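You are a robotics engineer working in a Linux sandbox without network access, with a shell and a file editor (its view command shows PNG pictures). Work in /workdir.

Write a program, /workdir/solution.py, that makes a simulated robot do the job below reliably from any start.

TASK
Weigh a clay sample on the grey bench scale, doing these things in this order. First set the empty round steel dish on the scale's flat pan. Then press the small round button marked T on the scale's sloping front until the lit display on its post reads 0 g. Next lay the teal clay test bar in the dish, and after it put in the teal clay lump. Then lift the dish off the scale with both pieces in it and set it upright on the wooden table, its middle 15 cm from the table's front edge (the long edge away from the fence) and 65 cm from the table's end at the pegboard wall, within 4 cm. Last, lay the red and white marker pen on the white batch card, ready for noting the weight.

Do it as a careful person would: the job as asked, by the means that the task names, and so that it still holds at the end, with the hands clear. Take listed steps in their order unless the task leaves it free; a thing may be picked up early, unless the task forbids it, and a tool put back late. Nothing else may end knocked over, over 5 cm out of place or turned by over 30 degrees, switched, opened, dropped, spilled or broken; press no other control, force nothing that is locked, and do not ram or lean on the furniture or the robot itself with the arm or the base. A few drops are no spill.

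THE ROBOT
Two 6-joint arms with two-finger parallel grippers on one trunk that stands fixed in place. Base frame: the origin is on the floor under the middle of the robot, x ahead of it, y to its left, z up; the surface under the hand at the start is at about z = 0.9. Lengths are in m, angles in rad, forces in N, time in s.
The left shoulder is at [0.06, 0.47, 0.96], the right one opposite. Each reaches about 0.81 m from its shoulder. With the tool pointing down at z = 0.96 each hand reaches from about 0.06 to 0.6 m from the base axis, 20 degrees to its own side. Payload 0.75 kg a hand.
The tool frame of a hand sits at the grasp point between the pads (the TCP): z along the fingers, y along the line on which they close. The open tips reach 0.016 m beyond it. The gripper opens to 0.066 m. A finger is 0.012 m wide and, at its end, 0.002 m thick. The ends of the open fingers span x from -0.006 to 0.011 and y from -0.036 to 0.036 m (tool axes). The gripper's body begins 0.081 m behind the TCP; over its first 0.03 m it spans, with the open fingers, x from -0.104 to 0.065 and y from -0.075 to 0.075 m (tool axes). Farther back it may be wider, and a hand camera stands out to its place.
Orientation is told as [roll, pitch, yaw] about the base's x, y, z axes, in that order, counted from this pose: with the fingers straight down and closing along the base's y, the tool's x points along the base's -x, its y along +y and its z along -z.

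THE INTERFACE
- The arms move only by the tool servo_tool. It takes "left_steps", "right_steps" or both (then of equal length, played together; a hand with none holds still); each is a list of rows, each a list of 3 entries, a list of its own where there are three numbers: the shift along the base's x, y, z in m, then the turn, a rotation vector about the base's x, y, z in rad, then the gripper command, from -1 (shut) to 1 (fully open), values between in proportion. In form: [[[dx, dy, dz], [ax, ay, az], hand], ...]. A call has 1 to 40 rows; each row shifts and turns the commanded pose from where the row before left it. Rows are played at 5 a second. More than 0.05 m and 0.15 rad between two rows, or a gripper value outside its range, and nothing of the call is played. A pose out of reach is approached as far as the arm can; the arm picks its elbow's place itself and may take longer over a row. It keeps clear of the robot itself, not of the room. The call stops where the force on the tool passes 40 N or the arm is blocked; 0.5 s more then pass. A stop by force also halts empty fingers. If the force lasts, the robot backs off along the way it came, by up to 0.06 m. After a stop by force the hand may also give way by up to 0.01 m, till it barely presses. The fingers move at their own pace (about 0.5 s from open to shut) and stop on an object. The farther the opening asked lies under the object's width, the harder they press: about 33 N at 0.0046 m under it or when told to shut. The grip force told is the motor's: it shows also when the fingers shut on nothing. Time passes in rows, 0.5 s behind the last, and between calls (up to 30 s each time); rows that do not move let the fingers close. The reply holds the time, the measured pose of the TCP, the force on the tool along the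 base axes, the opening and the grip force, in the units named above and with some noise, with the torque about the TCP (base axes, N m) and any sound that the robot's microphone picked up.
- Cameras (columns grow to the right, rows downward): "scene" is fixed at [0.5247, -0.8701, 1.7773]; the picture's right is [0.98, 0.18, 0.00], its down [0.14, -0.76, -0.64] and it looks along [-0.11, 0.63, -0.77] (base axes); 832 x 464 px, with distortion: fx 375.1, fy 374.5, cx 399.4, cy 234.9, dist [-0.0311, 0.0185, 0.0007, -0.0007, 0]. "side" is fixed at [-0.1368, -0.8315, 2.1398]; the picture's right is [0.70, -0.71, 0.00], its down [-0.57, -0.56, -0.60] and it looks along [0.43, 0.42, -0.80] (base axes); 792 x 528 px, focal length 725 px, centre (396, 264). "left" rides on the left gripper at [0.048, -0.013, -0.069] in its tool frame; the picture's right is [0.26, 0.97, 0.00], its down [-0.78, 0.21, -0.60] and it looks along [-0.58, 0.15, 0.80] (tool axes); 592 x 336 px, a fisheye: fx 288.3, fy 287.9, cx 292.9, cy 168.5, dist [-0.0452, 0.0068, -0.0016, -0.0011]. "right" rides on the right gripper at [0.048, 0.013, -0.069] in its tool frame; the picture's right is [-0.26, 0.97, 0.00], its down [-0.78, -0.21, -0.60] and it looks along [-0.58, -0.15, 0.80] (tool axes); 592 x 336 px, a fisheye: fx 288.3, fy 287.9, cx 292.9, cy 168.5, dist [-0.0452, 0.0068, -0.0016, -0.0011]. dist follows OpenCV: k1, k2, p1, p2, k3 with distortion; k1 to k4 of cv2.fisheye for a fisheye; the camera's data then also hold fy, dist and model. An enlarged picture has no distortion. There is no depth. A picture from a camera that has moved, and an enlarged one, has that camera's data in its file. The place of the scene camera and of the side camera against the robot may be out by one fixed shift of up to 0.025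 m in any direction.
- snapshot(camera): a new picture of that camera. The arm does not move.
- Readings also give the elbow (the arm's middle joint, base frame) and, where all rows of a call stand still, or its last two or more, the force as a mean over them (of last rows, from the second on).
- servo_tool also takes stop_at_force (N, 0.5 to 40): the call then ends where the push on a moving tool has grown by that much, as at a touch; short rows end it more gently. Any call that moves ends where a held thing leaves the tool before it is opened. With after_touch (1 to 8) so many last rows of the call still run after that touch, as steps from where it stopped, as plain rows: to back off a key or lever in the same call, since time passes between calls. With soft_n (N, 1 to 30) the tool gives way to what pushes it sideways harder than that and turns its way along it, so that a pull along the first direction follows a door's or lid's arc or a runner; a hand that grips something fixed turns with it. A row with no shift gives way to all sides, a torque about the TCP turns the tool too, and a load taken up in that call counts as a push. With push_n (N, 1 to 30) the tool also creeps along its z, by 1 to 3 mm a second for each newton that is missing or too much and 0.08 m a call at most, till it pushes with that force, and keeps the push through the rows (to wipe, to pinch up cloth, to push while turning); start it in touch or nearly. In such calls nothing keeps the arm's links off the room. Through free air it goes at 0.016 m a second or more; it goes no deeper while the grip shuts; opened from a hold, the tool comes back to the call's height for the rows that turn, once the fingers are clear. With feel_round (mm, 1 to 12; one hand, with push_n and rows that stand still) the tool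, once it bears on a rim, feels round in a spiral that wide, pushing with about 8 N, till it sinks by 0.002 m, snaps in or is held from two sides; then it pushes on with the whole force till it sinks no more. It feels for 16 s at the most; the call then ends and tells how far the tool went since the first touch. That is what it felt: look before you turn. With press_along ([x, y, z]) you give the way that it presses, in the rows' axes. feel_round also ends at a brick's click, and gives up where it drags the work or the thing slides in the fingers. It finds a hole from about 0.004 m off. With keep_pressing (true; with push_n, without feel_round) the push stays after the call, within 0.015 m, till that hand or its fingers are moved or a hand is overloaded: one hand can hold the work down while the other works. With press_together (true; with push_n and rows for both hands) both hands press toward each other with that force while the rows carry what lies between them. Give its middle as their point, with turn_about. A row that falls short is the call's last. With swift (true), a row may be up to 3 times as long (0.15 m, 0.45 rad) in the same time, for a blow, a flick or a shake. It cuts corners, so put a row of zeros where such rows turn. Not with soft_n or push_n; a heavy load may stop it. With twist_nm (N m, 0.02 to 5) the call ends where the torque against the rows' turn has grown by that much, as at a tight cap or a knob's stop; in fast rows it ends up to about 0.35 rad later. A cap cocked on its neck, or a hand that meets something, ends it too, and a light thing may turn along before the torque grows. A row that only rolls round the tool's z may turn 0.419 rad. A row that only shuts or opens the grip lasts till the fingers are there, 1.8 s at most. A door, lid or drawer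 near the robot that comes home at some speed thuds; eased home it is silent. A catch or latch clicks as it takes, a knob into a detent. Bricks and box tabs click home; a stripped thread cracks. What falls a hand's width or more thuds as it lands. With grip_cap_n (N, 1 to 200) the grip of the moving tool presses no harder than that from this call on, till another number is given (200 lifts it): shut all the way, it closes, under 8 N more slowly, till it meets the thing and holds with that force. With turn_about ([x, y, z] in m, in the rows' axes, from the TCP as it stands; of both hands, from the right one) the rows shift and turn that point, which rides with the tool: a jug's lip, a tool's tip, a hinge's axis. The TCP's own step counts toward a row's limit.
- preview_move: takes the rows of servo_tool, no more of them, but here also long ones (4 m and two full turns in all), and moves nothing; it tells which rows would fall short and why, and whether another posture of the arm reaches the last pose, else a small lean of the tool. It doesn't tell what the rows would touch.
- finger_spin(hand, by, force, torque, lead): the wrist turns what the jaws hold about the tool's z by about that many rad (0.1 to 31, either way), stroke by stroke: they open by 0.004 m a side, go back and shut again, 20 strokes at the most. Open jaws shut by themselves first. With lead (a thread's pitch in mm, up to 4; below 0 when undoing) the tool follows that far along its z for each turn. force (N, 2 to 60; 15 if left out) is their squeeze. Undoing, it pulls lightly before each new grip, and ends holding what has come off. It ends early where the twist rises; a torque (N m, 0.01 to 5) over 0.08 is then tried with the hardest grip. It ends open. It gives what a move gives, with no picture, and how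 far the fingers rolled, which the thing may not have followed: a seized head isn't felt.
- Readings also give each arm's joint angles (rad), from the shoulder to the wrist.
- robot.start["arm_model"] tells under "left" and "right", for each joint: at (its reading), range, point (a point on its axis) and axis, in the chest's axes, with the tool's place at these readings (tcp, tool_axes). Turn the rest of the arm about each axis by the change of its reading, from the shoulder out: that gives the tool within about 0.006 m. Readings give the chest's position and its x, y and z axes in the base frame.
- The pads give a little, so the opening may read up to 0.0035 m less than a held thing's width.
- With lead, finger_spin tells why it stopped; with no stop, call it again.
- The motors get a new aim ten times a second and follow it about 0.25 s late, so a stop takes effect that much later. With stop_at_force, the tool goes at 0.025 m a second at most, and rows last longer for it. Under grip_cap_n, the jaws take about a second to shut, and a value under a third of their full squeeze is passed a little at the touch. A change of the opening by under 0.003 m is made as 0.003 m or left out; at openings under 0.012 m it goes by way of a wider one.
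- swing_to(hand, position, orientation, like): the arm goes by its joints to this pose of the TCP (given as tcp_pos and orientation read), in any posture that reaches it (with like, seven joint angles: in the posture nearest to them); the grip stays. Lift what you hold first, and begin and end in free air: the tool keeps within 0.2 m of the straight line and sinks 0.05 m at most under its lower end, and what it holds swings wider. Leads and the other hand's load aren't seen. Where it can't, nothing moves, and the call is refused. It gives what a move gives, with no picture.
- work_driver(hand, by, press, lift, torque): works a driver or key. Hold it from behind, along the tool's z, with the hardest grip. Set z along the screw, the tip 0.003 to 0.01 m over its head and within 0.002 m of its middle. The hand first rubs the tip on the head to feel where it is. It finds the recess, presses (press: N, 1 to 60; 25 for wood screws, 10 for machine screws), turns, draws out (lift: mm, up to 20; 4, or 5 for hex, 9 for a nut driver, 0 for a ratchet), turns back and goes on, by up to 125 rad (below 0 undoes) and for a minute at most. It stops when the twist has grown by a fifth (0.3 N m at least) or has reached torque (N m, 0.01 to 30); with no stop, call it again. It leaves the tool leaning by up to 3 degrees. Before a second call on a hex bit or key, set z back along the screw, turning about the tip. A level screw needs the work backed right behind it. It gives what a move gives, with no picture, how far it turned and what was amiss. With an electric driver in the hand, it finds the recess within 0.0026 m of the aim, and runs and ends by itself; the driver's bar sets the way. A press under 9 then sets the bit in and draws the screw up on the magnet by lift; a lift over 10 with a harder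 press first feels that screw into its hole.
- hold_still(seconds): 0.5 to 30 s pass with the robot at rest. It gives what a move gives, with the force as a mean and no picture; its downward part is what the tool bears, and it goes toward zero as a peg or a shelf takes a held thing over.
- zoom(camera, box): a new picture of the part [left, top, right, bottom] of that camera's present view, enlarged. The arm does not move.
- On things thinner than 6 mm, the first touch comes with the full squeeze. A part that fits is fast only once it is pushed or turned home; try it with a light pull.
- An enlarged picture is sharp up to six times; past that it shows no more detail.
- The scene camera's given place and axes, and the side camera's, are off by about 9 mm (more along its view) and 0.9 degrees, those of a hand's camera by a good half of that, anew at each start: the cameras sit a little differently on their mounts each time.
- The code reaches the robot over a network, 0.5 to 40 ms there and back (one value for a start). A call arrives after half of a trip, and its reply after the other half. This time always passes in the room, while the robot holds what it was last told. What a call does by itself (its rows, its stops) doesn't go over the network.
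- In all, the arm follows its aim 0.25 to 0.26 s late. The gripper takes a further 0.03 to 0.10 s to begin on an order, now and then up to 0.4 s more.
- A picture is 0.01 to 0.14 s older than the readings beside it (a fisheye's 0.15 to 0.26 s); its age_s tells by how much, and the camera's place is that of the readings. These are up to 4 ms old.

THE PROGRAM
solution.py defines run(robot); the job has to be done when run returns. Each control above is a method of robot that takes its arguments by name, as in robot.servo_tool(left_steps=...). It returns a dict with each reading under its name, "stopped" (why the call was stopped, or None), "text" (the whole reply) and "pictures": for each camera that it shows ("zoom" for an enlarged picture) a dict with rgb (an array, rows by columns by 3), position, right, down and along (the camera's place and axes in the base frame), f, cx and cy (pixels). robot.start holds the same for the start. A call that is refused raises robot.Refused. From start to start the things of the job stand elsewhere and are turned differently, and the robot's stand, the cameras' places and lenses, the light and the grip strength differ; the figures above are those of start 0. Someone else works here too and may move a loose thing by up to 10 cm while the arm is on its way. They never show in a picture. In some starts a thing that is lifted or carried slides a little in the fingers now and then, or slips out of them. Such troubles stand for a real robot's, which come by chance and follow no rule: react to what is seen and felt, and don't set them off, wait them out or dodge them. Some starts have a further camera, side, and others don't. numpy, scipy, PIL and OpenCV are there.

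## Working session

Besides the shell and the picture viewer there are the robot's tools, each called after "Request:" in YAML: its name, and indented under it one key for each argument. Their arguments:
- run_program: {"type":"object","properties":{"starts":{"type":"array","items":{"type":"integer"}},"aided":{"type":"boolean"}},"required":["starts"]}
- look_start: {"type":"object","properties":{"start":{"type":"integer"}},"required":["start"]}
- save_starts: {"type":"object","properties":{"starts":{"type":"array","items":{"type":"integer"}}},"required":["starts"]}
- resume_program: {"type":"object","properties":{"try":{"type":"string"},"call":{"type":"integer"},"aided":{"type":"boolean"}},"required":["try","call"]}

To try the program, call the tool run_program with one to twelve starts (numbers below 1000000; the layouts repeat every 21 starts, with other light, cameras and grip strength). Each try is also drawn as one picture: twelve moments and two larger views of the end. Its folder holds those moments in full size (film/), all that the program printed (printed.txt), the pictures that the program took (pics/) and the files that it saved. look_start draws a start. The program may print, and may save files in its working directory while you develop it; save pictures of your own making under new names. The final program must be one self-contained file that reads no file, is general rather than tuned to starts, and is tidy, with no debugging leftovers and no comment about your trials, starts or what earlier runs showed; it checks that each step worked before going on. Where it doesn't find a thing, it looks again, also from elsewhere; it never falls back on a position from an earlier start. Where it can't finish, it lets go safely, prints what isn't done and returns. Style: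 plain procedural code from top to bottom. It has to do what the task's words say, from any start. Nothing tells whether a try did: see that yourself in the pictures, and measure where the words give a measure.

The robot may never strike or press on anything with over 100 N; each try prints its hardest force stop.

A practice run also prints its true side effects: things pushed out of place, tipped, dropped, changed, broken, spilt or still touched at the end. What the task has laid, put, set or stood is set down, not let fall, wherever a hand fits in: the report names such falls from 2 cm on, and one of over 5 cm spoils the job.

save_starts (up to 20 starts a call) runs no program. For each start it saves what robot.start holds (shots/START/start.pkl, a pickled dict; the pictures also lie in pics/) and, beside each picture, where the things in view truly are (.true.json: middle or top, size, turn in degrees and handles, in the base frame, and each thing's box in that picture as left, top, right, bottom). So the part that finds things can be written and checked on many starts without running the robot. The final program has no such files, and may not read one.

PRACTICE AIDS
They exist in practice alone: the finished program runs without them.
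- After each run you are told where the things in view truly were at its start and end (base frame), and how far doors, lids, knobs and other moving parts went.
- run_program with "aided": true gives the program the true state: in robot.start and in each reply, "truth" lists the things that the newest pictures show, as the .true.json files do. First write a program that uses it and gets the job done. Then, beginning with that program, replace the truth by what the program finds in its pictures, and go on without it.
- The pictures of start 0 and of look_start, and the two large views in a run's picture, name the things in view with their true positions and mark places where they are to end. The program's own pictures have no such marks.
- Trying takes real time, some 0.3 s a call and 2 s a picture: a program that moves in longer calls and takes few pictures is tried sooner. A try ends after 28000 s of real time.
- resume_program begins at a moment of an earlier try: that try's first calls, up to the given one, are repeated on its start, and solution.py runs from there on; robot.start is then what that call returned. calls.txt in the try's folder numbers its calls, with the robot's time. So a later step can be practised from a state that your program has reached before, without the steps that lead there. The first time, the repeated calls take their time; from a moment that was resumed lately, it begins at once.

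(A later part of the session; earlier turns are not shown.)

```bash
cd /workdir/dev; ls -la . parts; cat build.sh; cat parts/00_head.py parts/10_kin.py parts/20_cam.py
```

```text
.:
total 117456
drwxr-xr-x 3 agent agent     4096 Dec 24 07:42 .
drwxr-xr-x 8 agent agent     4096 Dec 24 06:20 ..
-rw-r--r-- 1 agent agent   482317 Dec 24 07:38 D.pkl
-rwxr-xr-x 1 agent agent      118 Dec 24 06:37 build.sh
-rw-r--r-- 1 agent agent 50357919 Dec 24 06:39 cal2.pkl
-rw-r--r-- 1 agent agent     3228 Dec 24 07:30 common.py
-rw-r--r-- 1 agent agent    51143 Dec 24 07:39 core.py
-rw-r--r-- 1 agent agent      999 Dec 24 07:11 exp1.py
-rw-r--r-- 1 agent agent      908 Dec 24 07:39 exp2.py
-rw-r--r-- 1 agent agent  1159177 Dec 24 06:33 fit.pkl
-rw-r--r-- 1 agent agent     1414 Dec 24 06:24 kin.py
-rw-r--r-- 1 agent agent 28878277 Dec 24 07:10 m4.pkl
drwxr-xr-x 2 agent agent     4096 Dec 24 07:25 parts
-rw-r--r-- 1 agent agent      966 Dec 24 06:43 rec.py
-rw-r--r-- 1 agent agent     4005 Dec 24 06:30 reg.py
-rw-r--r-- 1 agent agent 39158092 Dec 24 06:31 reg2.pkl
-rw-r--r-- 1 agent agent      959 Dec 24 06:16 t1.py
-rw-r--r-- 1 agent agent      939 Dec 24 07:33 t10.py
-rw-r--r-- 1 agent agent      865 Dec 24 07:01 t11.py
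-rw-r--r-- 1 agent agent      342 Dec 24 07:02 t12.py
-rw-r--r-- 1 agent agent     2691 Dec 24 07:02 t13.py
-rw-r--r-- 1 agent agent      397 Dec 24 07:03 t14.py
-rw-r--r-- 1 agent agent      854 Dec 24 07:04 t15.py
-rw-r--r-- 1 agent agent     1956 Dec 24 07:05 t16.py
-rw-r--r-- 1 agent agent     1191 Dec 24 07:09 t17.py
-rw-r--r-- 1 agent agent      871 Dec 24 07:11 t18.py
-rw-r--r-- 1 agent agent     1617 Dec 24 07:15 t19.py
-rw-r--r-- 1 agent agent      306 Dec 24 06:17 t2.py
-rw-r--r-- 1 agent agent     2894 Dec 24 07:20 t20.py
-rw-r--r-- 1 agent agent     2533 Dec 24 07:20 t21.py
-rw-r--r-- 1 agent agent     1340 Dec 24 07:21 t22.py
-rw-r--r-- 1 agent agent     1647 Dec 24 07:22 t23.py
-rw-r--r-- 1 agent agent      993 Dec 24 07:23 t24.py
-rw-r--r-- 1 agent agent      649 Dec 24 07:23 t25.py
-rw-r--r-- 1 agent agent      424 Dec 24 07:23 t26.py
-rw-r--r-- 1 agent agent      498 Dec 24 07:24 t27.py
-rw-r--r-- 1 agent agent     1772 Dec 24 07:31 t28.py
-rw-r--r-- 1 agent agent      441 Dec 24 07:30 t29.py
-rw-r--r-- 1 agent agent      692 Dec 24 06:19 t3.py
-rw-r--r-- 1 agent agent     1261 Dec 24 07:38 t30.py
-rw-r--r-- 1 agent agent      600 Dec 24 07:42 t31.py
-rw-r--r-- 1 agent agent      180 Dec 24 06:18 t4.py
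-rw-r--r-- 1 agent agent      402 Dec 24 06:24 t5.py
-rw-r--r-- 1 agent agent      884 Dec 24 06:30 t6.py
-rw-r--r-- 1 agent agent     2546 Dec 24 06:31 t7.py
-rw-r--r-- 1 agent agent     1056 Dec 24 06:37 t8.py
-rw-r--r-- 1 agent agent     1509 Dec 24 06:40 t9.py

parts:
total 76
drwxr-xr-x 2 agent agent  4096 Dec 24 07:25 .
drwxr-xr-x 3 agent agent  4096 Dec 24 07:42 ..
-rw-r--r-- 1 agent agent  1075 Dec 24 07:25 00_head.py
-rw-r--r-- 1 agent agent  3380 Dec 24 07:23 10_kin.py
-rw-r--r-- 1 agent agent  3596 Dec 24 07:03 20_cam.py
-rw-r--r-- 1 agent agent  2466 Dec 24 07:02 22_edges.py
-rw-r--r-- 1 agent agent  3268 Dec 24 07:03 25_scale.py
-rw-r--r-- 1 agent agent 10443 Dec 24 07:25 30_cal.py
-rw-r--r-- 1 agent agent  6410 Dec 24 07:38 50_clear.py
-rw-r--r-- 1 agent agent 14417 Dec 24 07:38 55_find.py
-rw-r--r-- 1 agent agent  4717 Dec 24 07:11 60_move.py
-rw-r--r-- 1 agent agent  1371 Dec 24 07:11 70_survey.py
#!/bin/bash
cd /workdir/dev; cat parts/[0-9]*.py > core.py
if [ -n "$1" ]; then cat core.py "$@" > ../solution.py; fi
"""Weighs a clay sample on the bench scale, then lays the marker pen on the batch card."""
import itertools

import cv2
import numpy as np
from scipy.optimize import minimize
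from scipy.spatial.transform import Rotation

# ---------------------------------------------------------------- sizes of the things (m)

TABLE_Z, TABLE_DEPTH, TABLE_LENGTH = 0.9, 0.73, 1.6
GOAL_FROM_FRONT, GOAL_FROM_END = 0.15, 0.65
OPEN = 0.066

# The scale's own frame lies on the table under the middle of the pan; x runs towards the post.
PAN_TOP = 0.105
SCALE_BOXES = [((-0.2, -0.159, 0.0), (0.13, 0.159, PAN_TOP)),
               ((0.128, -0.015, 0.0), (0.158, 0.015, 0.33)),
               ((0.124, -0.09, 0.322), (0.16, 0.09, 0.42))]
BUTTON = np.array([-0.165, -0.06, 0.066])
BUTTON_AXIS = np.array([0.51, 0.0, -0.86])

DISH_HEIGHT, DISH_RIM, DISH_FLOOR, DISH_THICKNESS = 0.042, 0.0735, 0.066, 0.002
HALF_SIZE = {"bar": np.array([0.05, 0.015, 0.0125]), "lump": np.array([0.022, 0.019, 0.014]),
             "pen": np.array([0.0675, 0.009, 0.009]), "card": np.array([0.0635, 0.038, 0.001])}

# ---------------------------------------------------------------- arm kinematics

SHOULDER = {"left": np.array([0.06, 0.47, 0.96]), "right": np.array([0.06, -0.47, 0.96])}
JOINT_SIGN = {"left": np.array([-1.0, 1, 1, -1, 1, -1]), "right": np.ones(6)}
UPPER_ARM, UPPER_BEND, FOREARM, TOOL_LENGTH = 0.3059, 0.1974, 0.300, 0.200
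JOINT_LOW = np.array([-1.6, -1.75, 0.035, -2.95, 0.25, -2.95])
JOINT_HIGH = np.array([1.6, 1.19, 2.9, 2.95, 2.13, 2.95])
WRIST_REACH = 0.599
DOWN = np.diag([-1.0, 1.0, -1.0])
UP = np.array([0.0, 0.0, 1.0])


def unit(v):
    return v / (np.linalg.norm(v, axis=-1, keepdims=True) + 1e-12)


def turn(vector):
    """Rotation matrices from rotation vectors."""
    vector = np.asarray(vector, float)
    return Rotation.from_rotvec(vector.reshape(-1, 3)).as_matrix().reshape(vector.shape + (3,))


def turn_vector(matrix):
    return Rotation.from_matrix(matrix).as_rotvec()


def about(axis, angle):
    """Rotation matrices about the x (0), y (1) or z (2) axis."""
    matrix = np.zeros(np.shape(angle) + (3, 3))
    i, j = (axis + 1) % 3, (axis + 2) % 3
    matrix[..., axis, axis] = 1
    matrix[..., i, i] = matrix[..., j, j] = np.cos(angle)
    matrix[..., j, i] = np.sin(angle)
    matrix[..., i, j] = -np.sin(angle)
    return matrix


def rotate(matrix, vector):
    return np.einsum("...ij,...j->...i", matrix, vector)


def arm_pose(hand, q):
    """TCP, tool axes and elbow for joint angles (any leading shape)."""
    waist = about(2, q[..., 0])
    elbow = SHOULDER[hand] + UPPER_ARM * (waist @ about(1, q[..., 1] + UPPER_BEND))[..., 2]
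    forearm = waist @ about(1, q[..., 1] + q[..., 2])
    axes = forearm @ about(2, q[..., 3]) @ about(1, q[..., 4]) @ about(2, q[..., 5])
    return elbow + FOREARM * forearm[..., 2] + TOOL_LENGTH * axes[..., 2], axes, elbow


def arm_joints(hand, tcp, axes):
    """Elbow-up joint angles for tool poses, and the length from shoulder to wrist."""
    wrist = tcp - TOOL_LENGTH * axes[..., 2] - SHOULDER[hand]
    stretch = np.linalg.norm(wrist, axis=-1)
    d = np.clip(stretch, 0.05, UPPER_ARM + FOREARM - 1e-4)
    waist = np.arctan2(wrist[..., 1], wrist[..., 0])
    line = np.arctan2(np.hypot(wrist[..., 0], wrist[..., 1]), wrist[..., 2])
    upper = line - np.arccos((UPPER_ARM ** 2 + d * d - FOREARM ** 2) / (2 * UPPER_ARM * d))
    fore = line + np.arccos((FOREARM ** 2 + d * d - UPPER_ARM ** 2) / (2 * FOREARM * d))
    m = np.swapaxes(about(2, waist) @ about(1, fore), -1, -2) @ axes
    q = np.stack([waist, upper - UPPER_BEND, fore - upper + UPPER_BEND,
                  np.arctan2(m[..., 1, 2], m[..., 0, 2]), np.arccos(np.clip(m[..., 2, 2], -1, 1)),
                  np.arctan2(m[..., 2, 1], -m[..., 2, 0])], -1)
    return q, stretch


def read_joints(reply, hand):
    """The motors' angles, by way of the tool's reading, which is steadier than their own."""
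    told = np.array(reply[hand + "_joint angles"])[[0, 1, 3, 4, 5, 6]] * JOINT_SIGN[hand]
    axes = Rotation.from_euler("xyz", reply[hand + "_orientation"]).as_matrix() @ DOWN
    q, _ = arm_joints(hand, np.array(reply[hand + "_tcp_pos"]), axes)
    return q if np.abs(q - told).max() < 0.05 else told


def tool_axes(heading, tilt, roll):
    """Fingers down, their tips tilted towards the heading, then rolled about the tool's z."""
    return about(2, heading) @ about(1, -np.asarray(tilt, float)) @ DOWN @ about(2, roll)


# ---------------------------------------------------------------- pictures

def camera_axes(picture):
    return np.stack([picture["right"], picture["down"], picture["along"]], 1)


def placed(picture, position, axes):
    return dict(picture, position=position, right=axes[:, 0], down=axes[:, 1], along=axes[:, 2])


def project(picture, points):
    """Pixel indices (column, row) of points; those behind the camera fall far outside."""
    x, y, z = np.moveaxis((points - picture["position"]) @ camera_axes(picture), -1, 0)
    if picture.get("model") == "fisheye":
        r = np.hypot(x, y) + 1e-12
        angle = np.arctan2(r, z)
        k, s = picture["dist"], angle * angle
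        gain = angle * (1 + s * (k[0] + s * (k[1] + s * (k[2] + s * k[3])))) / r
        a, b, ahead = x * gain, y * gain, angle < 1.08
    else:
        a, b = x / np.maximum(z, 1e-3), y / np.maximum(z, 1e-3)
        s = a * a + b * b
        ahead = (z > 0.01) & (s < 4)
        if "dist" in picture:
            k1, k2, p1, p2, k3 = picture["dist"]
            gain = 1 + s * (k1 + s * (k2 + s * k3))
            a, b = (a * gain + 2 * p1 * a * b + p2 * (s + 2 * a * a),
                    b * gain + 2 * p2 * a * b + p1 * (s + 2 * b * b))
    pixels = np.stack([picture["cx"] - 0.5 + picture["f"] * a,
                       picture["cy"] - 0.5 + picture.get("fy", picture["f"]) * b], -1)
    return np.where(ahead[..., None], pixels, -9999.0)


def in_picture(picture, pixels, border=2):
    rows, columns = picture["rgb"].shape[:2]
    return ((pixels >= border) & (pixels <= [columns - 1 - border, rows - 1 - border])).all(-1)


def sample(image, pixels):
    """Bilinear look-up of an image at pixels of any leading shape; zero outside."""
    flat = pixels.reshape(-1, 2).astype(np.float32)
    padded = np.zeros((-(-len(flat) // 1024) * 1024, 2), np.float32)
    padded[:len(flat)] = flat
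    values = cv2.remap(image, padded.reshape(-1, 1024, 2), None, cv2.INTER_LINEAR)
    values = values.reshape((-1,) + image.shape[2:])[:len(flat)]
    return values.reshape(pixels.shape[:-1] + image.shape[2:])


def plane_grid(low, high, step, z):
    """Points of a level plane; rows run along x and columns along y."""
    x, y = np.meshgrid(np.arange(low[0], high[0], step), np.arange(low[1], high[1], step), indexing="ij")
    return np.stack([x, y, np.full_like(x, z)], -1)


def top_view(picture, grid):
    """The picture as it falls on a plane grid, smoothed where it is finer than the grid."""
    middle = grid[len(grid) // 2, grid.shape[1] // 2]
    distance = min(np.linalg.norm(middle - picture["position"]), 1.5 * (picture["position"][2] - middle[2]))
    pixels_per_cell = picture["f"] * (grid[1, 0, 0] - grid[0, 0, 0]) / max(distance, 0.05)
    image = cv2.GaussianBlur(picture["rgb"].astype(np.float32), (0, 0), np.clip(0.35 * pixels_per_cell, 0.3, 2.5))
    return sample(image, project(picture, grid))


def hit_plane(origin, rays, z):
    return origin + rays * ((z - origin[..., 2:]) / np.minimum(rays[..., 2:], -0.02))


def chroma(image):
    """Two colour measures that do not depend on brightness: red over blue, and purple over green."""
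    level = np.log(image.astype(np.float32) + 6)
    return np.stack([level[..., 0] - level[..., 2], level[..., 0] + level[..., 2] - 2 * level[..., 1]], -1)


def disc(diameter):
    return cv2.getStructuringElement(cv2.MORPH_ELLIPSE, (diameter, diameter))


def grown(mask, diameter):
    return cv2.dilate(mask.astype(np.uint8), disc(diameter)) > 0


def shrunk(mask, diameter):
    return cv2.erode(mask.astype(np.uint8), disc(diameter)) > 0
```

```bash
cd /workdir/dev; cat parts/22_edges.py parts/25_scale.py parts/30_cal.py
```

```text
def edge_field(picture, blur):
    """The edges of a picture as vectors of at most unit length, at twice their normal's angle."""
    key = ("edges", blur)
    if key not in picture["cache"]:
        level = cv2.GaussianBlur(np.log(picture["rgb"].astype(np.float32) + 20), (0, 0), 0.9)
        gy, gx = np.gradient(level, axis=(0, 1))
        field = np.dstack([(gx * gx - gy * gy).mean(-1), (2 * gx * gy).mean(-1)])
        field /= np.linalg.norm(field, axis=-1, keepdims=True) + 0.03 ** 2
        picture["cache"][key] = cv2.GaussianBlur(field, (0, 0), blur)
    return picture["cache"][key]


def edge_fit(picture, points, tangents, blur):
    """How well each point of an outline lies on an edge that runs its way (-1 to 1)."""
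    pixels = project(picture, points)
    dx, dy = np.moveaxis(unit(project(picture, points + 1e-3 * tangents) - pixels), -1, 0)
    field = sample(edge_field(picture, blur), pixels)
    return field[..., 0] * (dy * dy - dx * dx) - field[..., 1] * 2 * dx * dy


def outline(lines, spacing):
    """Evenly spaced points and their tangents along polylines."""
    points, tangents = [], []
    for line in lines:
        for a, b in zip(np.array(line[:-1], float), np.array(line[1:], float)):
            count = max(int(np.linalg.norm(b - a) / spacing), 2)
            points += list(a + (np.arange(count)[:, None] + 0.5) / count * (b - a))
            tangents += [unit(b - a)] * count
    return np.array(points), np.array(tangents)


def rectangle(x0, x1, y0, y1, z):
    return [(x0, y0, z), (x1, y0, z), (x1, y1, z), (x0, y1, z), (x0, y0, z)]


def box_lines(low, high):
    bottom, top = [rectangle(low[0], high[0], low[1], high[1], z) for z in (low[2], high[2])]
    return [bottom, top] + list(zip(bottom[:4], top[:4]))


def posed(poses, points):
    """Points of a thing's own frame for many poses (x, y, z, yaw) of that thing."""
    return poses[..., None, :3] + points @ np.swapaxes(about(2, poses[..., 3]), -1, -2)


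def pose_grid(*ranges):
    return np.stack(np.meshgrid(*ranges, indexing="ij"), -1).reshape(-1, len(ranges))


def best_near(score, pose, steps, rounds):
    """Climbs to the best score of many poses at once, on ever finer grids round a pose."""
    for _ in range(rounds):
        poses = pose + pose_grid(*[np.arange(-2, 3) * step if step else [0.0] for step in steps])
        scores = score(poses)
        pose, steps = poses[scores.argmax()], np.array(steps) * 0.6
    return pose, scores.max()


def to_scale(scale, points):
    return (points - [scale[0], scale[1], TABLE_Z]) @ about(2, scale[2])


def from_scale(scale, points):
    return np.asarray(points) @ about(2, scale[2]).T + [scale[0], scale[1], TABLE_Z]


def hidden_by_scale(eye, points, scale, margin):
    """Which points the scale, grown by a margin, hides from the eye."""
    eye = to_scale(scale, eye).astype(np.float32)
    inverse = 1 / (to_scale(scale, points).astype(np.float32) - eye + np.float32(1e-9))
    hidden = np.zeros(points.shape[:-1], bool)
    for low, high in SCALE_BOXES:
        enter, leave = np.float32(0), np.float32(1)
        for k in range(3):
            a, b = [inverse[..., k] * np.float32(side - eye[k]) for side in (low[k] - margin, high[k] + margin)]
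            enter, leave = np.maximum(enter, np.minimum(a, b)), np.minimum(leave, np.maximum(a, b))
        hidden |= enter < leave
    return hidden



def scale_outline(eye):
    """The scale's edges, in its own frame, that can be seen from an eye in that frame."""
    lines = [rectangle(-0.114, 0.114, -0.159, 0.159, 0.101), rectangle(-0.2, 0.13, -0.151, 0.151, 0.012),
             [(-0.2, -0.151, 0.035), (-0.2, 0.151, 0.035)]]
    lines += [[(-0.2, y, 0.035), (-0.122, y, 0.08)] for y in (-0.151, 0.151)]
    lines += box_lines((0.126, -0.088, 0.324), (0.159, 0.088, 0.415))
    aside = 0.013 * np.cross(UP, unit((eye - [0.143, 0, 0]) * [1, 1, 0]))
    lines += [[np.array([0.143, 0, z]) + side * aside for z in (0.11, 0.3)] for side in (-1, 1)]
    points, tangents = outline(lines, 0.02)
    origin = (0, 0, 0)
    seen = ~hidden_by_scale(from_scale(origin, eye), from_scale(origin, points), origin, -0.012)
    return points[seen], tangents[seen]


def scale_score(pictures, scale, blur):
    """A function that scores poses of the scale near a given one."""
    outlines = [scale_outline(to_scale(scale, p["position"])) for p in pictures]

    def score(poses):
        return np.mean([edge_fit(p, posed(poses, points), posed(poses * [0, 0, 0, 1], tangents), blur).mean(-1)
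                        for p, (points, tangents) in zip(pictures, outlines)], 0)
    return score


def refine_scale(pictures, scale, step):
    """The pose (x, y, yaw) of the scale near a guess, and how well it fits."""
    pose = np.array([scale[0], scale[1], TABLE_Z, scale[2]])
    for blur, size in ((3.0, step), (1.2, step / 3)):
        pose, fit = best_near(scale_score(pictures, scale, blur), pose, [size, size, 0, 3 * size], 3)
    return pose[[0, 1, 3]], fit


def search_scale(picture):
    """The best pose of the scale anywhere on the table in one picture, and how well it fits."""
    blur = max(0.006 * picture["f"] / np.linalg.norm(picture["position"] - [0.55, 0, 1.0]), 1.5)
    found = []
    for y in np.arange(-0.6, 0.6, 0.2):
        score = scale_score([picture], (0.6, y + 0.1, 0), blur)
        poses = pose_grid(np.arange(0.33, 0.85, 0.0125), np.arange(y, y + 0.2, 0.0125), [TABLE_Z],
                          np.radians(np.arange(-24, 25, 8)))
        scores = score(poses)
        found += [(scores[k], poses[k, [0, 1, 3]]) for k in np.argsort(-scores)[:3]]
    found.sort(key=lambda f: -f[0])
    return max((refine_scale([picture], scale, 0.008) for _, scale in found[:5]), key=lambda f: f[1])


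# ---------------------------------------------------------------- calibration on the wood's grain
# Each hand picture is matched to the grain that the fixed cameras see. One fit then gives the
# true places of the fixed cameras, the zero offsets of the joints and the hand cameras' mounts.

MAP_LOW, MAP_STEP = np.array([0.1, -1.1]), 0.002
TABLE_MAP = plane_grid(MAP_LOW, (1.1, 1.1), MAP_STEP, TABLE_Z)
GRAIN_BANDS = [(2.0, 10.0), (0.9, 5.0)]
CALIBRATION = {"scene": slice(0, 6), "side": slice(6, 12), "left": slice(12, 24), "right": slice(24, 36)}
FIXED_SPREAD = [0.015] * 3 + [0.012] * 3
ARM_SPREAD = [0.012] * 3 + [0.035] * 3 + [0.0007] * 3 + [0.006] * 3
FINGER_TIP = np.array([0.003, 0.0, 0.016])
CALIBRATION_SPREAD = np.array(FIXED_SPREAD * 2 + ARM_SPREAD * 2)


def corrected(picture, calibration):
    """The picture with its camera where the calibration says that it truly was."""
    name, (position, axes) = picture["camera"], picture["told"]
    c = calibration[CALIBRATION[name]]
    if name in SHOULDER:
        tcp, tool, _ = arm_pose(name, np.stack([picture["joints"], picture["joints"] + c[:6]]))
        from_tip = tool[0].T @ (position - tcp[0]) + c[6:9] - FINGER_TIP
        position = tcp[1] + tool[1] @ (FINGER_TIP + turn(c[9:]) @ from_tip)
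        return placed(picture, position, tool[1] @ turn(c[9:]) @ tool[0].T @ axes)
    return placed(picture, position + c[:3], turn(c[3:]) @ axes)


def mount_shift(pictures):
    """How far a hand camera sits from its told place, by the outline of the open fingers in its pictures."""
    tcp, tool, _ = arm_pose(pictures[0]["camera"], pictures[0]["joints"])
    position, axes = pictures[0]["told"]
    camera = placed(pictures[0], tool.T @ (position - tcp), tool.T @ axes)
    level = np.log(np.percentile([p["rgb"].mean(-1) for p in pictures], 70, 0) + 20).astype(np.float32)
    near = np.sign(camera["position"][1]) * OPEN / 2
    points, tangents = outline([[(back, y, -0.02), (-0.0011, y, 0.016), (0.0085, y, 0.016), (front, y, -0.02)]
                                for y, back, front in ((near, -0.0051, 0.0227), (-near, -0.0089, 0.0205))], 0.002)
    outward = np.cross(tangents, [0, 1, 0])

    def contrast(shifts, gap):
        outside, inside = [sample(level, project(camera, points + side * gap * outward - shifts[:, None]))
                           for side in (1, -1)]
        return np.tanh(outside - inside).mean(-1)

    shifts = pose_grid(*[np.arange(-0.016, 0.0161, 0.002)] * 3)
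    shift = shifts[contrast(shifts, 0.003).argmax()]
    for gap in (0.002, 0.0012, 0.0006):
        shift, _ = best_near(lambda s: contrast(s, gap), shift, [gap] * 3, 4)
    return shift


def wood_colour(view, region):
    """Chroma and brightness of the wood: the commonest warm colour in a region of a top view."""
    colour, level = chroma(view[region]), view[region].mean(-1)
    warm = (level > 60) & (colour[:, 0] > 0.15)
    if warm.sum() < 500:
        return None
    warm &= colour[:, 0] > np.percentile(colour[warm, 0], 75) - 0.12
    return np.median(colour[warm], 0), np.median(level[warm])


def wood_mask(view, wood):
    """Bare table in a top view, knots and cracks included."""
    off = np.abs(chroma(cv2.GaussianBlur(view, (0, 0), 1.0)) - wood[0])
    mask = (off[..., 0] < 0.14) & (off[..., 1] < 0.09) & (view.mean(-1) > 0.45 * wood[1])
    return shrunk(grown(shrunk(mask, 3), 17), 21)


def grain(view, mask, band):
    """Band-passed brightness of even contrast, zero outside the mask."""
    weight = mask.astype(np.float32)

    def smooth(values, sigma):
        return cv2.GaussianBlur(values * weight, (0, 0), sigma) / (cv2.GaussianBlur(weight, (0, 0), sigma) + 1e-4)

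    level = np.log(view.mean(-1) + 6)
    detail = smooth(level, band[0]) - smooth(level, band[1])
    return detail / np.sqrt(smooth(detail * detail, 12) + 1e-4) * weight


def table_wood(picture, scale, reach):
    """Top view of the table from a picture, and its mask of bare wood within reach of the camera."""
    view = top_view(picture, TABLE_MAP)
    near = np.linalg.norm(TABLE_MAP[..., :2] - picture["position"][:2], axis=-1) < reach
    near &= (view.max(-1) > 0) & ~hidden_by_scale(picture["position"], TABLE_MAP, scale, 0.02)
    wood = wood_colour(view, near & (np.abs(TABLE_MAP[..., 0] - 0.6) < 0.3) & (np.abs(TABLE_MAP[..., 1]) < 0.7))
    picture["cache"]["wood"] = wood
    return view, near & (wood_mask(view, wood) if wood else False)


def grain_map(picture, scale):
    """Per band: grain, its slopes along x and y, and where it is valid."""
    view, mask = table_wood(picture, scale, 3.0)
    layers = [grain(view, mask, band) for band in GRAIN_BANDS]
    return [np.dstack([g, *np.gradient(g, MAP_STEP), shrunk(mask, 3)]).astype(np.float32) for g in layers]


def grain_rays(picture, scale):
    """Rays from a hand camera to bare wood, and the grain (per band) that each one sees."""
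    view, mask = table_wood(picture, scale, min(0.5, 3 * (picture["position"][2] - TABLE_Z)))
    if mask.sum() < 3000:
        return None
    cells = tuple(np.random.default_rng(0).permutation(np.argwhere(mask))[:9000].T)
    return TABLE_MAP[cells] - picture["position"], [grain(view, mask, band)[cells] for band in GRAIN_BANDS]


def on_map(layer, points):
    return sample(layer, ((points[..., :2] - MAP_LOW) / MAP_STEP)[..., ::-1])


def slide_onto_grain(origin, rays, seen, layer, change, rounds):
    """Improves a camera's shift and turn so that its grain fits the map; gives the correlation too."""
    prior = np.array([0.025] * 3 + [0.06] * 3) ** -2.0
    for _ in range(rounds):
        points = hit_plane(origin + change[:3], rays @ turn(change[3:]).T, TABLE_Z)
        arms = points - origin - change[:3]
        mapped = on_map(layer, points)
        valid = mapped[:, 3] > 0.99
        if valid.mean() < 0.25:
            return change, 0.0, valid
        error = seen - mapped[:, 0]
        slope = np.c_[mapped[:, 1:3], -(mapped[:, 1:3] * arms[:, :2]).sum(1) / arms[:, 2]]
        jacobian = np.c_[slope, np.cross(arms, slope)]
        weighted = jacobian.T * (valid * 300 / len(rays) / (1 + (error / 0.7) ** 2))
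        change = change + np.linalg.solve(weighted @ jacobian + np.diag(prior), 1.5 * weighted @ error - prior * change)
    a, b = seen[valid], mapped[valid, 0]
    return change, a @ b / np.sqrt((a @ a) * (b @ b) + 1e-9), valid


def match_grain(picture, rays, seen, fixed, layers, wide):
    """Pairs of rays, from a hand picture and a fixed one, that meet on the table; or None."""
    origin = picture["position"]
    guesses = [np.zeros(6)]
    if wide:
        angles = np.radians(np.arange(-7.5, 7.6, 1.25))
        turns = np.stack(np.meshgrid(angles, angles, angles), -1).reshape(-1, 3)
        points = hit_plane(origin, np.swapaxes(turn(turns) @ rays[:900].T, 1, 2), TABLE_Z)
        coarse = layers[0][..., 0].copy()
        for shift in [(dx, dy, 0) for dx in (-0.02, 0, 0.02) for dy in (-0.02, 0.02)]:
            score = on_map(coarse, points + shift) @ seen[0][:900]
            guesses += [np.r_[shift, turns[k]] for k in np.argsort(-score)[:3]]
    tried = []
    for change in guesses:
        for band in (0, 1):
            change, fit, _ = slide_onto_grain(origin, rays[:2500], seen[band][:2500], layers[band], change, 8)
        tried.append((fit, change))
    change = max(tried, key=lambda t: t[0])[1]
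    change, fit, valid = slide_onto_grain(origin, rays, seen[1], layers[1], change, 20)
    if fit < 0.55:
        return None
    rays = rays[valid][:40]
    points = hit_plane(origin + change[:3], rays @ turn(change[3:]).T, TABLE_Z)
    return {"pictures": (picture, fixed), "fit": fit,
            "rays": (rays @ camera_axes(picture), (points - fixed["position"]) @ camera_axes(fixed))}


def match_misses(matches, calibration):
    """How far apart (x, y) the paired rays of each match land on the table."""
    cameras = {id(p): p for match in matches for p in match["pictures"]}
    cameras = {key: corrected(p, calibration) for key, p in cameras.items()}
    misses = []
    for match in matches:
        a, b = [hit_plane(cameras[id(p)]["position"], rays @ camera_axes(cameras[id(p)]).T, TABLE_Z)
                for p, rays in zip(match["pictures"], match["rays"])]
        misses.append((a - b)[:, :2])
    return np.array(misses)


def fit_calibration(matches, calibration, expected):
    """Robust fit of all calibration figures; also gives each match's remaining miss."""
    spread = np.array([0.003, 0.008])
    for tolerance in (0.03, 0.015, 0.008, 0.005, 0.004, 0.004):
        misses = match_misses(matches, calibration)
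        size = np.sqrt(((misses * [1, 0.5]) ** 2).sum(-1).mean(-1))
        weight = (1 / (1 + (size / tolerance) ** 2))[:, None, None] / spread
        jacobian = np.stack([((match_misses(matches, calibration + step) - misses) * weight).ravel() / 1e-5
                             for step in 1e-5 * np.eye(len(calibration))], 1)
        prior = CALIBRATION_SPREAD ** -2.0
        slope = jacobian.T @ (misses * weight).ravel() + prior * (calibration - expected)
        calibration = calibration - np.linalg.solve(jacobian.T @ jacobian + np.diag(prior), slope)
    return calibration, size


def calibrate(fixed_pictures, hand_pictures, scale):
    """The calibration, and how many pictures agree with it for each camera."""
    expected = np.zeros(len(CALIBRATION_SPREAD))
    for hand in {p["camera"] for p in hand_pictures}:
        expected[CALIBRATION[hand]][6:9] = mount_shift([p for p in hand_pictures if p["camera"] == hand])
    calibration = expected
    agreeing = {name: 0 for name in CALIBRATION}
    for wide in (True, False):
        fixed = [corrected(p, calibration) for p in fixed_pictures]
        maps = [grain_map(p, scale) for p in fixed]
        matches = []
        for picture in [corrected(p, calibration) for p in hand_pictures]:
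            seen = grain_rays(picture, scale)
            if seen:
                matches += [match_grain(picture, *seen, p, layers, wide) for p, layers in zip(fixed, maps)]
        matches = [m for m in matches if m]
        if not matches:
            return calibration, agreeing
        calibration, size = fit_calibration(matches, calibration, expected)
    for name in agreeing:
        agreeing[name] = len({id(m["pictures"][0]) for m, miss in zip(matches, size)
                              if miss < 0.006 and name in [p["camera"] for p in m["pictures"]]})
    return calibration, agreeing
```

```bash
cd /workdir/dev; cat parts/50_clear.py parts/60_move.py parts/70_survey.py
```

```text
# ---------------------------------------------------------------- keeping clear

def hand_balls(opening):
    """Balls (x, y, z, radius) in the tool's frame that cover the fingers, the gripper and the wrist."""
    balls = []
    for side in (-1, 1):
        for z, back, front, radius in [(0.0135, -0.002, 0.008, 0.0025), (0.005, -0.002, 0.009, 0.0035),
                                       (-0.007, -0.004, 0.012, 0.0055), (-0.02, -0.006, 0.015, 0.008),
                                       (-0.035, -0.008, 0.017, 0.0115), (-0.052, -0.011, 0.017, 0.015),
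                                       (-0.07, -0.012, 0.012, 0.015)]:
            balls += [(x, side * (opening / 2 + radius), z, radius) for x in (back, (back + front) / 2, front)]
    balls += [(x, y, -0.09, 0.012) for x in (-0.02, 0.02) for y in (-0.065, -0.04, 0.04, 0.065)]
    balls += [(0.052, y, -0.076, 0.015) for y in (-0.013, 0.013)]
    balls += [(x, y, z, 0.016) for x, z in ((-0.097, -0.107), (-0.074, -0.116)) for y in (-0.011, 0.011)]
    balls += [(0, 0, -0.115, 0.04), (0, 0, -0.16, 0.035), (0, 0, -0.2, 0.04)]
    return np.array(balls)


def box_distance(points, low, high):
    outside = np.maximum(np.asarray(low) - points, points - np.asarray(high))
    return np.linalg.norm(np.maximum(outside, 0), axis=-1) + np.minimum(outside.max(-1), 0)


def scale_distance(scale, points, sunk=0.0):
    """Distance to the scale, with its body counted lower by so much."""
    local = to_scale(scale, points)
    post, display = [box_distance(local, *box) for box in SCALE_BOXES[1:]]
    local = local + sunk * UP
    slope = np.minimum((BUTTON - local) @ BUTTON_AXIS - 0.002, box_distance(local, (-0.12, -0.2, 0), (0.2, 0.2, 0.2)))
    return np.minimum(np.maximum(box_distance(local, *SCALE_BOXES[0]), slope), np.minimum(post, display))


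def thing_distance(name, pose, points):
    local = (points - pose[:3]) @ about(2, pose[3])
    rounding = 0.012 if name == "lump" else 0.0
    return box_distance(local, rounding - HALF_SIZE[name], HALF_SIZE[name] - rounding) - rounding


def dish_distance(base, points):
    radius = np.linalg.norm(points[..., :2] - base[:2], axis=-1)
    height = points[..., 2] - base[2]
    level = np.clip(height, 0, DISH_HEIGHT)
    wall = DISH_FLOOR + 0.001 + (DISH_RIM - DISH_FLOOR - 0.002) * level / DISH_HEIGHT
    return np.hypot(radius - wall, height - level) - 0.0015


def room_distance(world, points, ignore=()):
    """Distance from points to the nearest thing that is known to be there."""
    nearest = world["end"] - points[..., 1]
    if "table" not in ignore:
        nearest = np.minimum(nearest, points[..., 2] - TABLE_Z)
    nearest = np.minimum(nearest, scale_distance(world["scale"], points, 0.015 * ("pan" in ignore)))
    if "dish" not in ignore and world["dish"] is not None:
        nearest = np.minimum(nearest, dish_distance(world["dish"], points))
    for name in ("bar", "lump", "pen"):
        if name not in ignore and world[name] is not None:
            nearest = np.minimum(nearest, thing_distance(name, world[name], points))
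    for x, y, radius, height in world["clutter"]:
        aside = np.hypot(points[..., 0] - x, points[..., 1] - y) - radius
        nearest = np.minimum(nearest, np.maximum(aside, points[..., 2] - TABLE_Z - height))
    return nearest


def ball_clearance(world, tcp, axes, balls, ignore=()):
    points = tcp[..., None, :] + balls[:, :3] @ np.swapaxes(axes, -1, -2)
    return (room_distance(world, points, ignore) - balls[:, 3]).min(-1)


def arm_clearance(world, hand, q, balls, ignore=()):
    """Least gap between the room and the hand's balls or the forearm."""
    tcp, axes, elbow = arm_pose(hand, q)
    wrist = tcp - TOOL_LENGTH * axes[..., 2]
    forearm = elbow[..., None, :] + np.linspace(0.2, 0.85, 4)[:, None] * (wrist - elbow)[..., None, :]
    return np.minimum(ball_clearance(world, tcp, axes, balls, ignore), room_distance(world, forearm).min(-1) - 0.04)


def reach(world, hand, tcp, axes):
    """True joint angles for true tool poses, whether the arm can take them, and its stretch."""
    q, stretch = arm_joints(hand, tcp, axes)
    motors = q - joint_offsets(world, hand)
    possible = (stretch < WRIST_REACH) & (stretch > 0.2) & ((motors > JOINT_LOW) & (motors < JOINT_HIGH)).all(-1)
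    return q, possible, stretch


def joint_offsets(world, hand):
    return world["calibration"][CALIBRATION[hand]][:6]


def joint_line(corners, steps=14):
    """Joint paths through the given corners (the last axis but one), straight between them."""
    part = np.linspace(0, 1, steps + 1)[1:, None]
    legs = [corners[..., k, None, :] * (1 - part) + corners[..., k + 1, None, :] * part
            for k in range(corners.shape[-2] - 1)]
    return np.concatenate([corners[..., :1, :]] + legs, -2)


def keeps_clear(gaps, wanted):
    """Whether paths keep the wanted gap, leaving out the way off their start and on to their end."""
    part = np.linspace(0, 1, gaps.shape[-1])
    needed = np.minimum(np.minimum(gaps[..., :1], wanted) - 0.002 + 0.1 * part,
                        np.minimum(gaps[..., -1:], wanted) - 0.002 + 0.1 * (1 - part))
    return (gaps >= np.minimum(needed, wanted - 0.002)).all(-1)


def free_path(world, hand, start, end, balls):
    """The corners of a clear joint path, by way of raised and drawn-in poses if need be; or None."""
    def eased(q, rise, inward):
        tcp, axes, _ = arm_pose(hand, q)
        tcp = tcp + rise * UP - inward * np.r_[unit((tcp - SHOULDER[hand])[:2]), 0]
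        q, possible, _ = reach(world, hand, tcp, axes)
        return q if possible else None

    routes = [[start, end]]
    for rise, inward in [(0.04, 0.01), (0.08, 0.03), (0.12, 0.06), (0.06, 0.1), (0.17, 0.1), (0.12, 0.18), (0.2, 0.2)]:
        first, last = eased(start, rise, inward), eased(end, rise, inward)
        routes += [[start] + [q for q in via if q is not None] + [end] for via in ([first], [last], [first, last])]
    home = reach(world, hand, *park_pose(world, hand))[0]
    routes += [route[:2] + [home] + route[-2:] for route in routes if len(route) == 4] + [[start, home, end]]
    for wanted in (0.04, 0.025, 0.012):
        for route in routes:
            if keeps_clear(arm_clearance(world, hand, joint_line(np.array(route)), balls), wanted):
                return np.array(route)
    return None


def park_pose(world, hand):
    return SHOULDER[hand] + [0.19, 0.0, 0.18], DOWN


# ---------------------------------------------------------------- moving and looking

def true_joints(world, hand):
    return read_joints(world["reply"], hand) + joint_offsets(world, hand)


def true_pose(world, hand):
    return arm_pose(hand, true_joints(world, hand))[:2]


def grip_value(opening):
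    return float(np.clip(2 * opening / OPEN - 1, -1, 1))


def send(world, hand, rows, **options):
    """Plays rows in as many calls as they need; gives the reason if one was stopped."""
    for first in range(0, len(rows), 40):
        world["reply"] = world["robot"].servo_tool(**{hand + "_steps": rows[first:first + 40]}, **options)
        if world["reply"]["stopped"]:
            return world["reply"]["stopped"]
    return None


def follow(world, hand, path, speed):
    """Moves along a path of true joint angles from where the arm is, with a soft start and stop."""
    motors = path - joint_offsets(world, hand)
    tcp, axes, _ = arm_pose(hand, motors)
    shifts = np.linalg.norm(np.diff(tcp, axis=0), axis=1)
    turns = np.linalg.norm(turn_vector(axes[1:] @ np.swapaxes(axes[:-1], 1, 2)), axis=1)
    swings = np.abs(np.diff(motors, axis=0)).max(1)
    length = np.r_[0, np.cumsum(np.maximum(shifts, np.maximum(turns, swings) / 4) + 1e-9)]
    count = int(np.ceil(length[-1] / (0.2 * speed))) + 2
    pace = np.minimum(np.minimum(np.arange(1, count + 1), np.arange(count, 0, -1)), 3)
    places = np.r_[0, np.cumsum(pace)] / pace.sum() * length[-1]
    tcp, axes, _ = arm_pose(hand, np.stack([np.interp(places, length, joint) for joint in motors.T], 1))
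    turns = turn_vector(axes[1:] @ np.swapaxes(axes[:-1], 1, 2))
    grip = grip_value(world["opening"][hand])
    return send(world, hand, [[s.tolist(), t.tolist(), grip] for s, t in zip(np.diff(tcp, axis=0), turns)])


def straight(world, hand, tcp, axes, speed=0.06):
    """Moves the tool straight from where it is to a pose near by."""
    here, facing = true_pose(world, hand)
    part = np.linspace(0, 1, 9)[:, None]
    path, _ = arm_joints(hand, here + part * (tcp - here), turn(part * turn_vector(axes @ facing.T)) @ facing)
    return follow(world, hand, np.unwrap(path, axis=0), speed)


def settle(world, hand, tcp, axes, within=0.002, rounds=4):
    """Takes out what the soft joints have left of the way to a pose."""
    for _ in range(rounds):
        here, facing = true_pose(world, hand)
        if np.linalg.norm(tcp - here) < within and np.linalg.norm(turn_vector(axes @ facing.T)) < 12 * within:
            break
        stopped = straight(world, hand, tcp, axes)
        if stopped:
            return stopped
    return None


def travel(world, hand, tcp, axes):
    """Takes the empty hand to a pose by a clear way; tells whether it got there."""
    end, possible, _ = reach(world, hand, tcp, axes)
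    for _ in range(3 if possible else 0):
        route = free_path(world, hand, true_joints(world, hand), end, hand_balls(world["opening"][hand]))
        if route is None:
            return False
        legs = (follow(world, hand, joint_line(np.array([true_joints(world, hand), q])), 0.14) for q in route[1:])
        if not any(legs):
            return True
    return False


def set_fingers(world, hand, opening, **options):
    world["opening"][hand] = opening
    return send(world, hand, [[[0, 0, 0], [0, 0, 0], grip_value(opening)]], **options)


def tagged(world, picture, camera):
    """A picture with its camera's name, told place and arm readings, and corrected."""
    arms = {hand: read_joints(world["reply"], hand) for hand in SHOULDER}
    widths = {hand: world["reply"][hand + "_width"] for hand in SHOULDER}
    told = (np.array(picture["position"]), camera_axes(picture))
    picture = dict(picture, camera=camera, told=told, joints=arms.get(camera), arms=arms, widths=widths, cache={})
    return corrected(picture, world["calibration"])


def snapshot(world, camera):
    return tagged(world, world["robot"].snapshot(camera=camera)["pictures"][camera], camera)


def close_up(world, camera, centre, radius):
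    """An enlarged picture of a fixed camera around a point, or None if that is out of its view."""
    whole = corrected(world["fixed"][camera], world["calibration"])
    middle = project(whole, centre)
    if not in_picture(whole, middle, -20):
        return None
    size = np.array(whole["rgb"].shape[1::-1], float)
    half = size / size[1] * max(whole["f"] * radius / np.linalg.norm(centre - whole["position"]), size[1] / 12)
    half = np.minimum(half, size / 2)
    middle = np.clip(middle, half, size - half)
    box = [int(v) for v in np.r_[middle - half, middle + half]]
    return tagged(world, world["robot"].zoom(camera=camera, box=box)["pictures"]["zoom"], camera)


# ---------------------------------------------------------------- first look round

# Per pose: distance from the shoulder, y away from the scale, height, and heading (away from the
# scale), tilt and roll of the tool in degrees.
SURVEY_POSES = [(0.33, 0.30, 1.15, 0, 0, 0), (0.40, 0.38, 1.08, 0, -10, -75), (0.60, 0.38, 1.05, 0, 35, -70),
                (0.46, 0.42, 1.07, -70, 25, 0), (0.54, 0.33, 1.04, 0, 15, 0), (0.65, 0.34, 1.04, 0, 42, 60),
                (0.45, 0.28, 1.07, 0, 0, 80), (0.44, 0.38, 1.09, 70, 25, 20)]


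def survey_pictures(world, hand, poses):
    """Hand pictures of the bare table on that hand's side of the scale, from unlike postures."""
    side = np.sign(SHOULDER[hand][1])
    pictures = []
    for distance, away, z, heading, tilt, roll in poses:
        dy = np.clip(world["scale"][1] + side * away - SHOULDER[hand][1], -0.8 * distance, 0.8 * distance)
        dx = np.sqrt(distance ** 2 - dy ** 2)
        tcp = np.array([SHOULDER[hand][0] + dx, SHOULDER[hand][1] + dy, z])
        axes = tool_axes(np.arctan2(dy, dx) + side * np.radians(heading), np.radians(tilt), side * np.radians(roll))
        q, possible, _ = reach(world, hand, tcp, axes)
        if possible and arm_clearance(world, hand, q, hand_balls(OPEN)) > 0.05 and travel(world, hand, tcp, axes):
            pictures.append(snapshot(world, hand))
    return pictures
```

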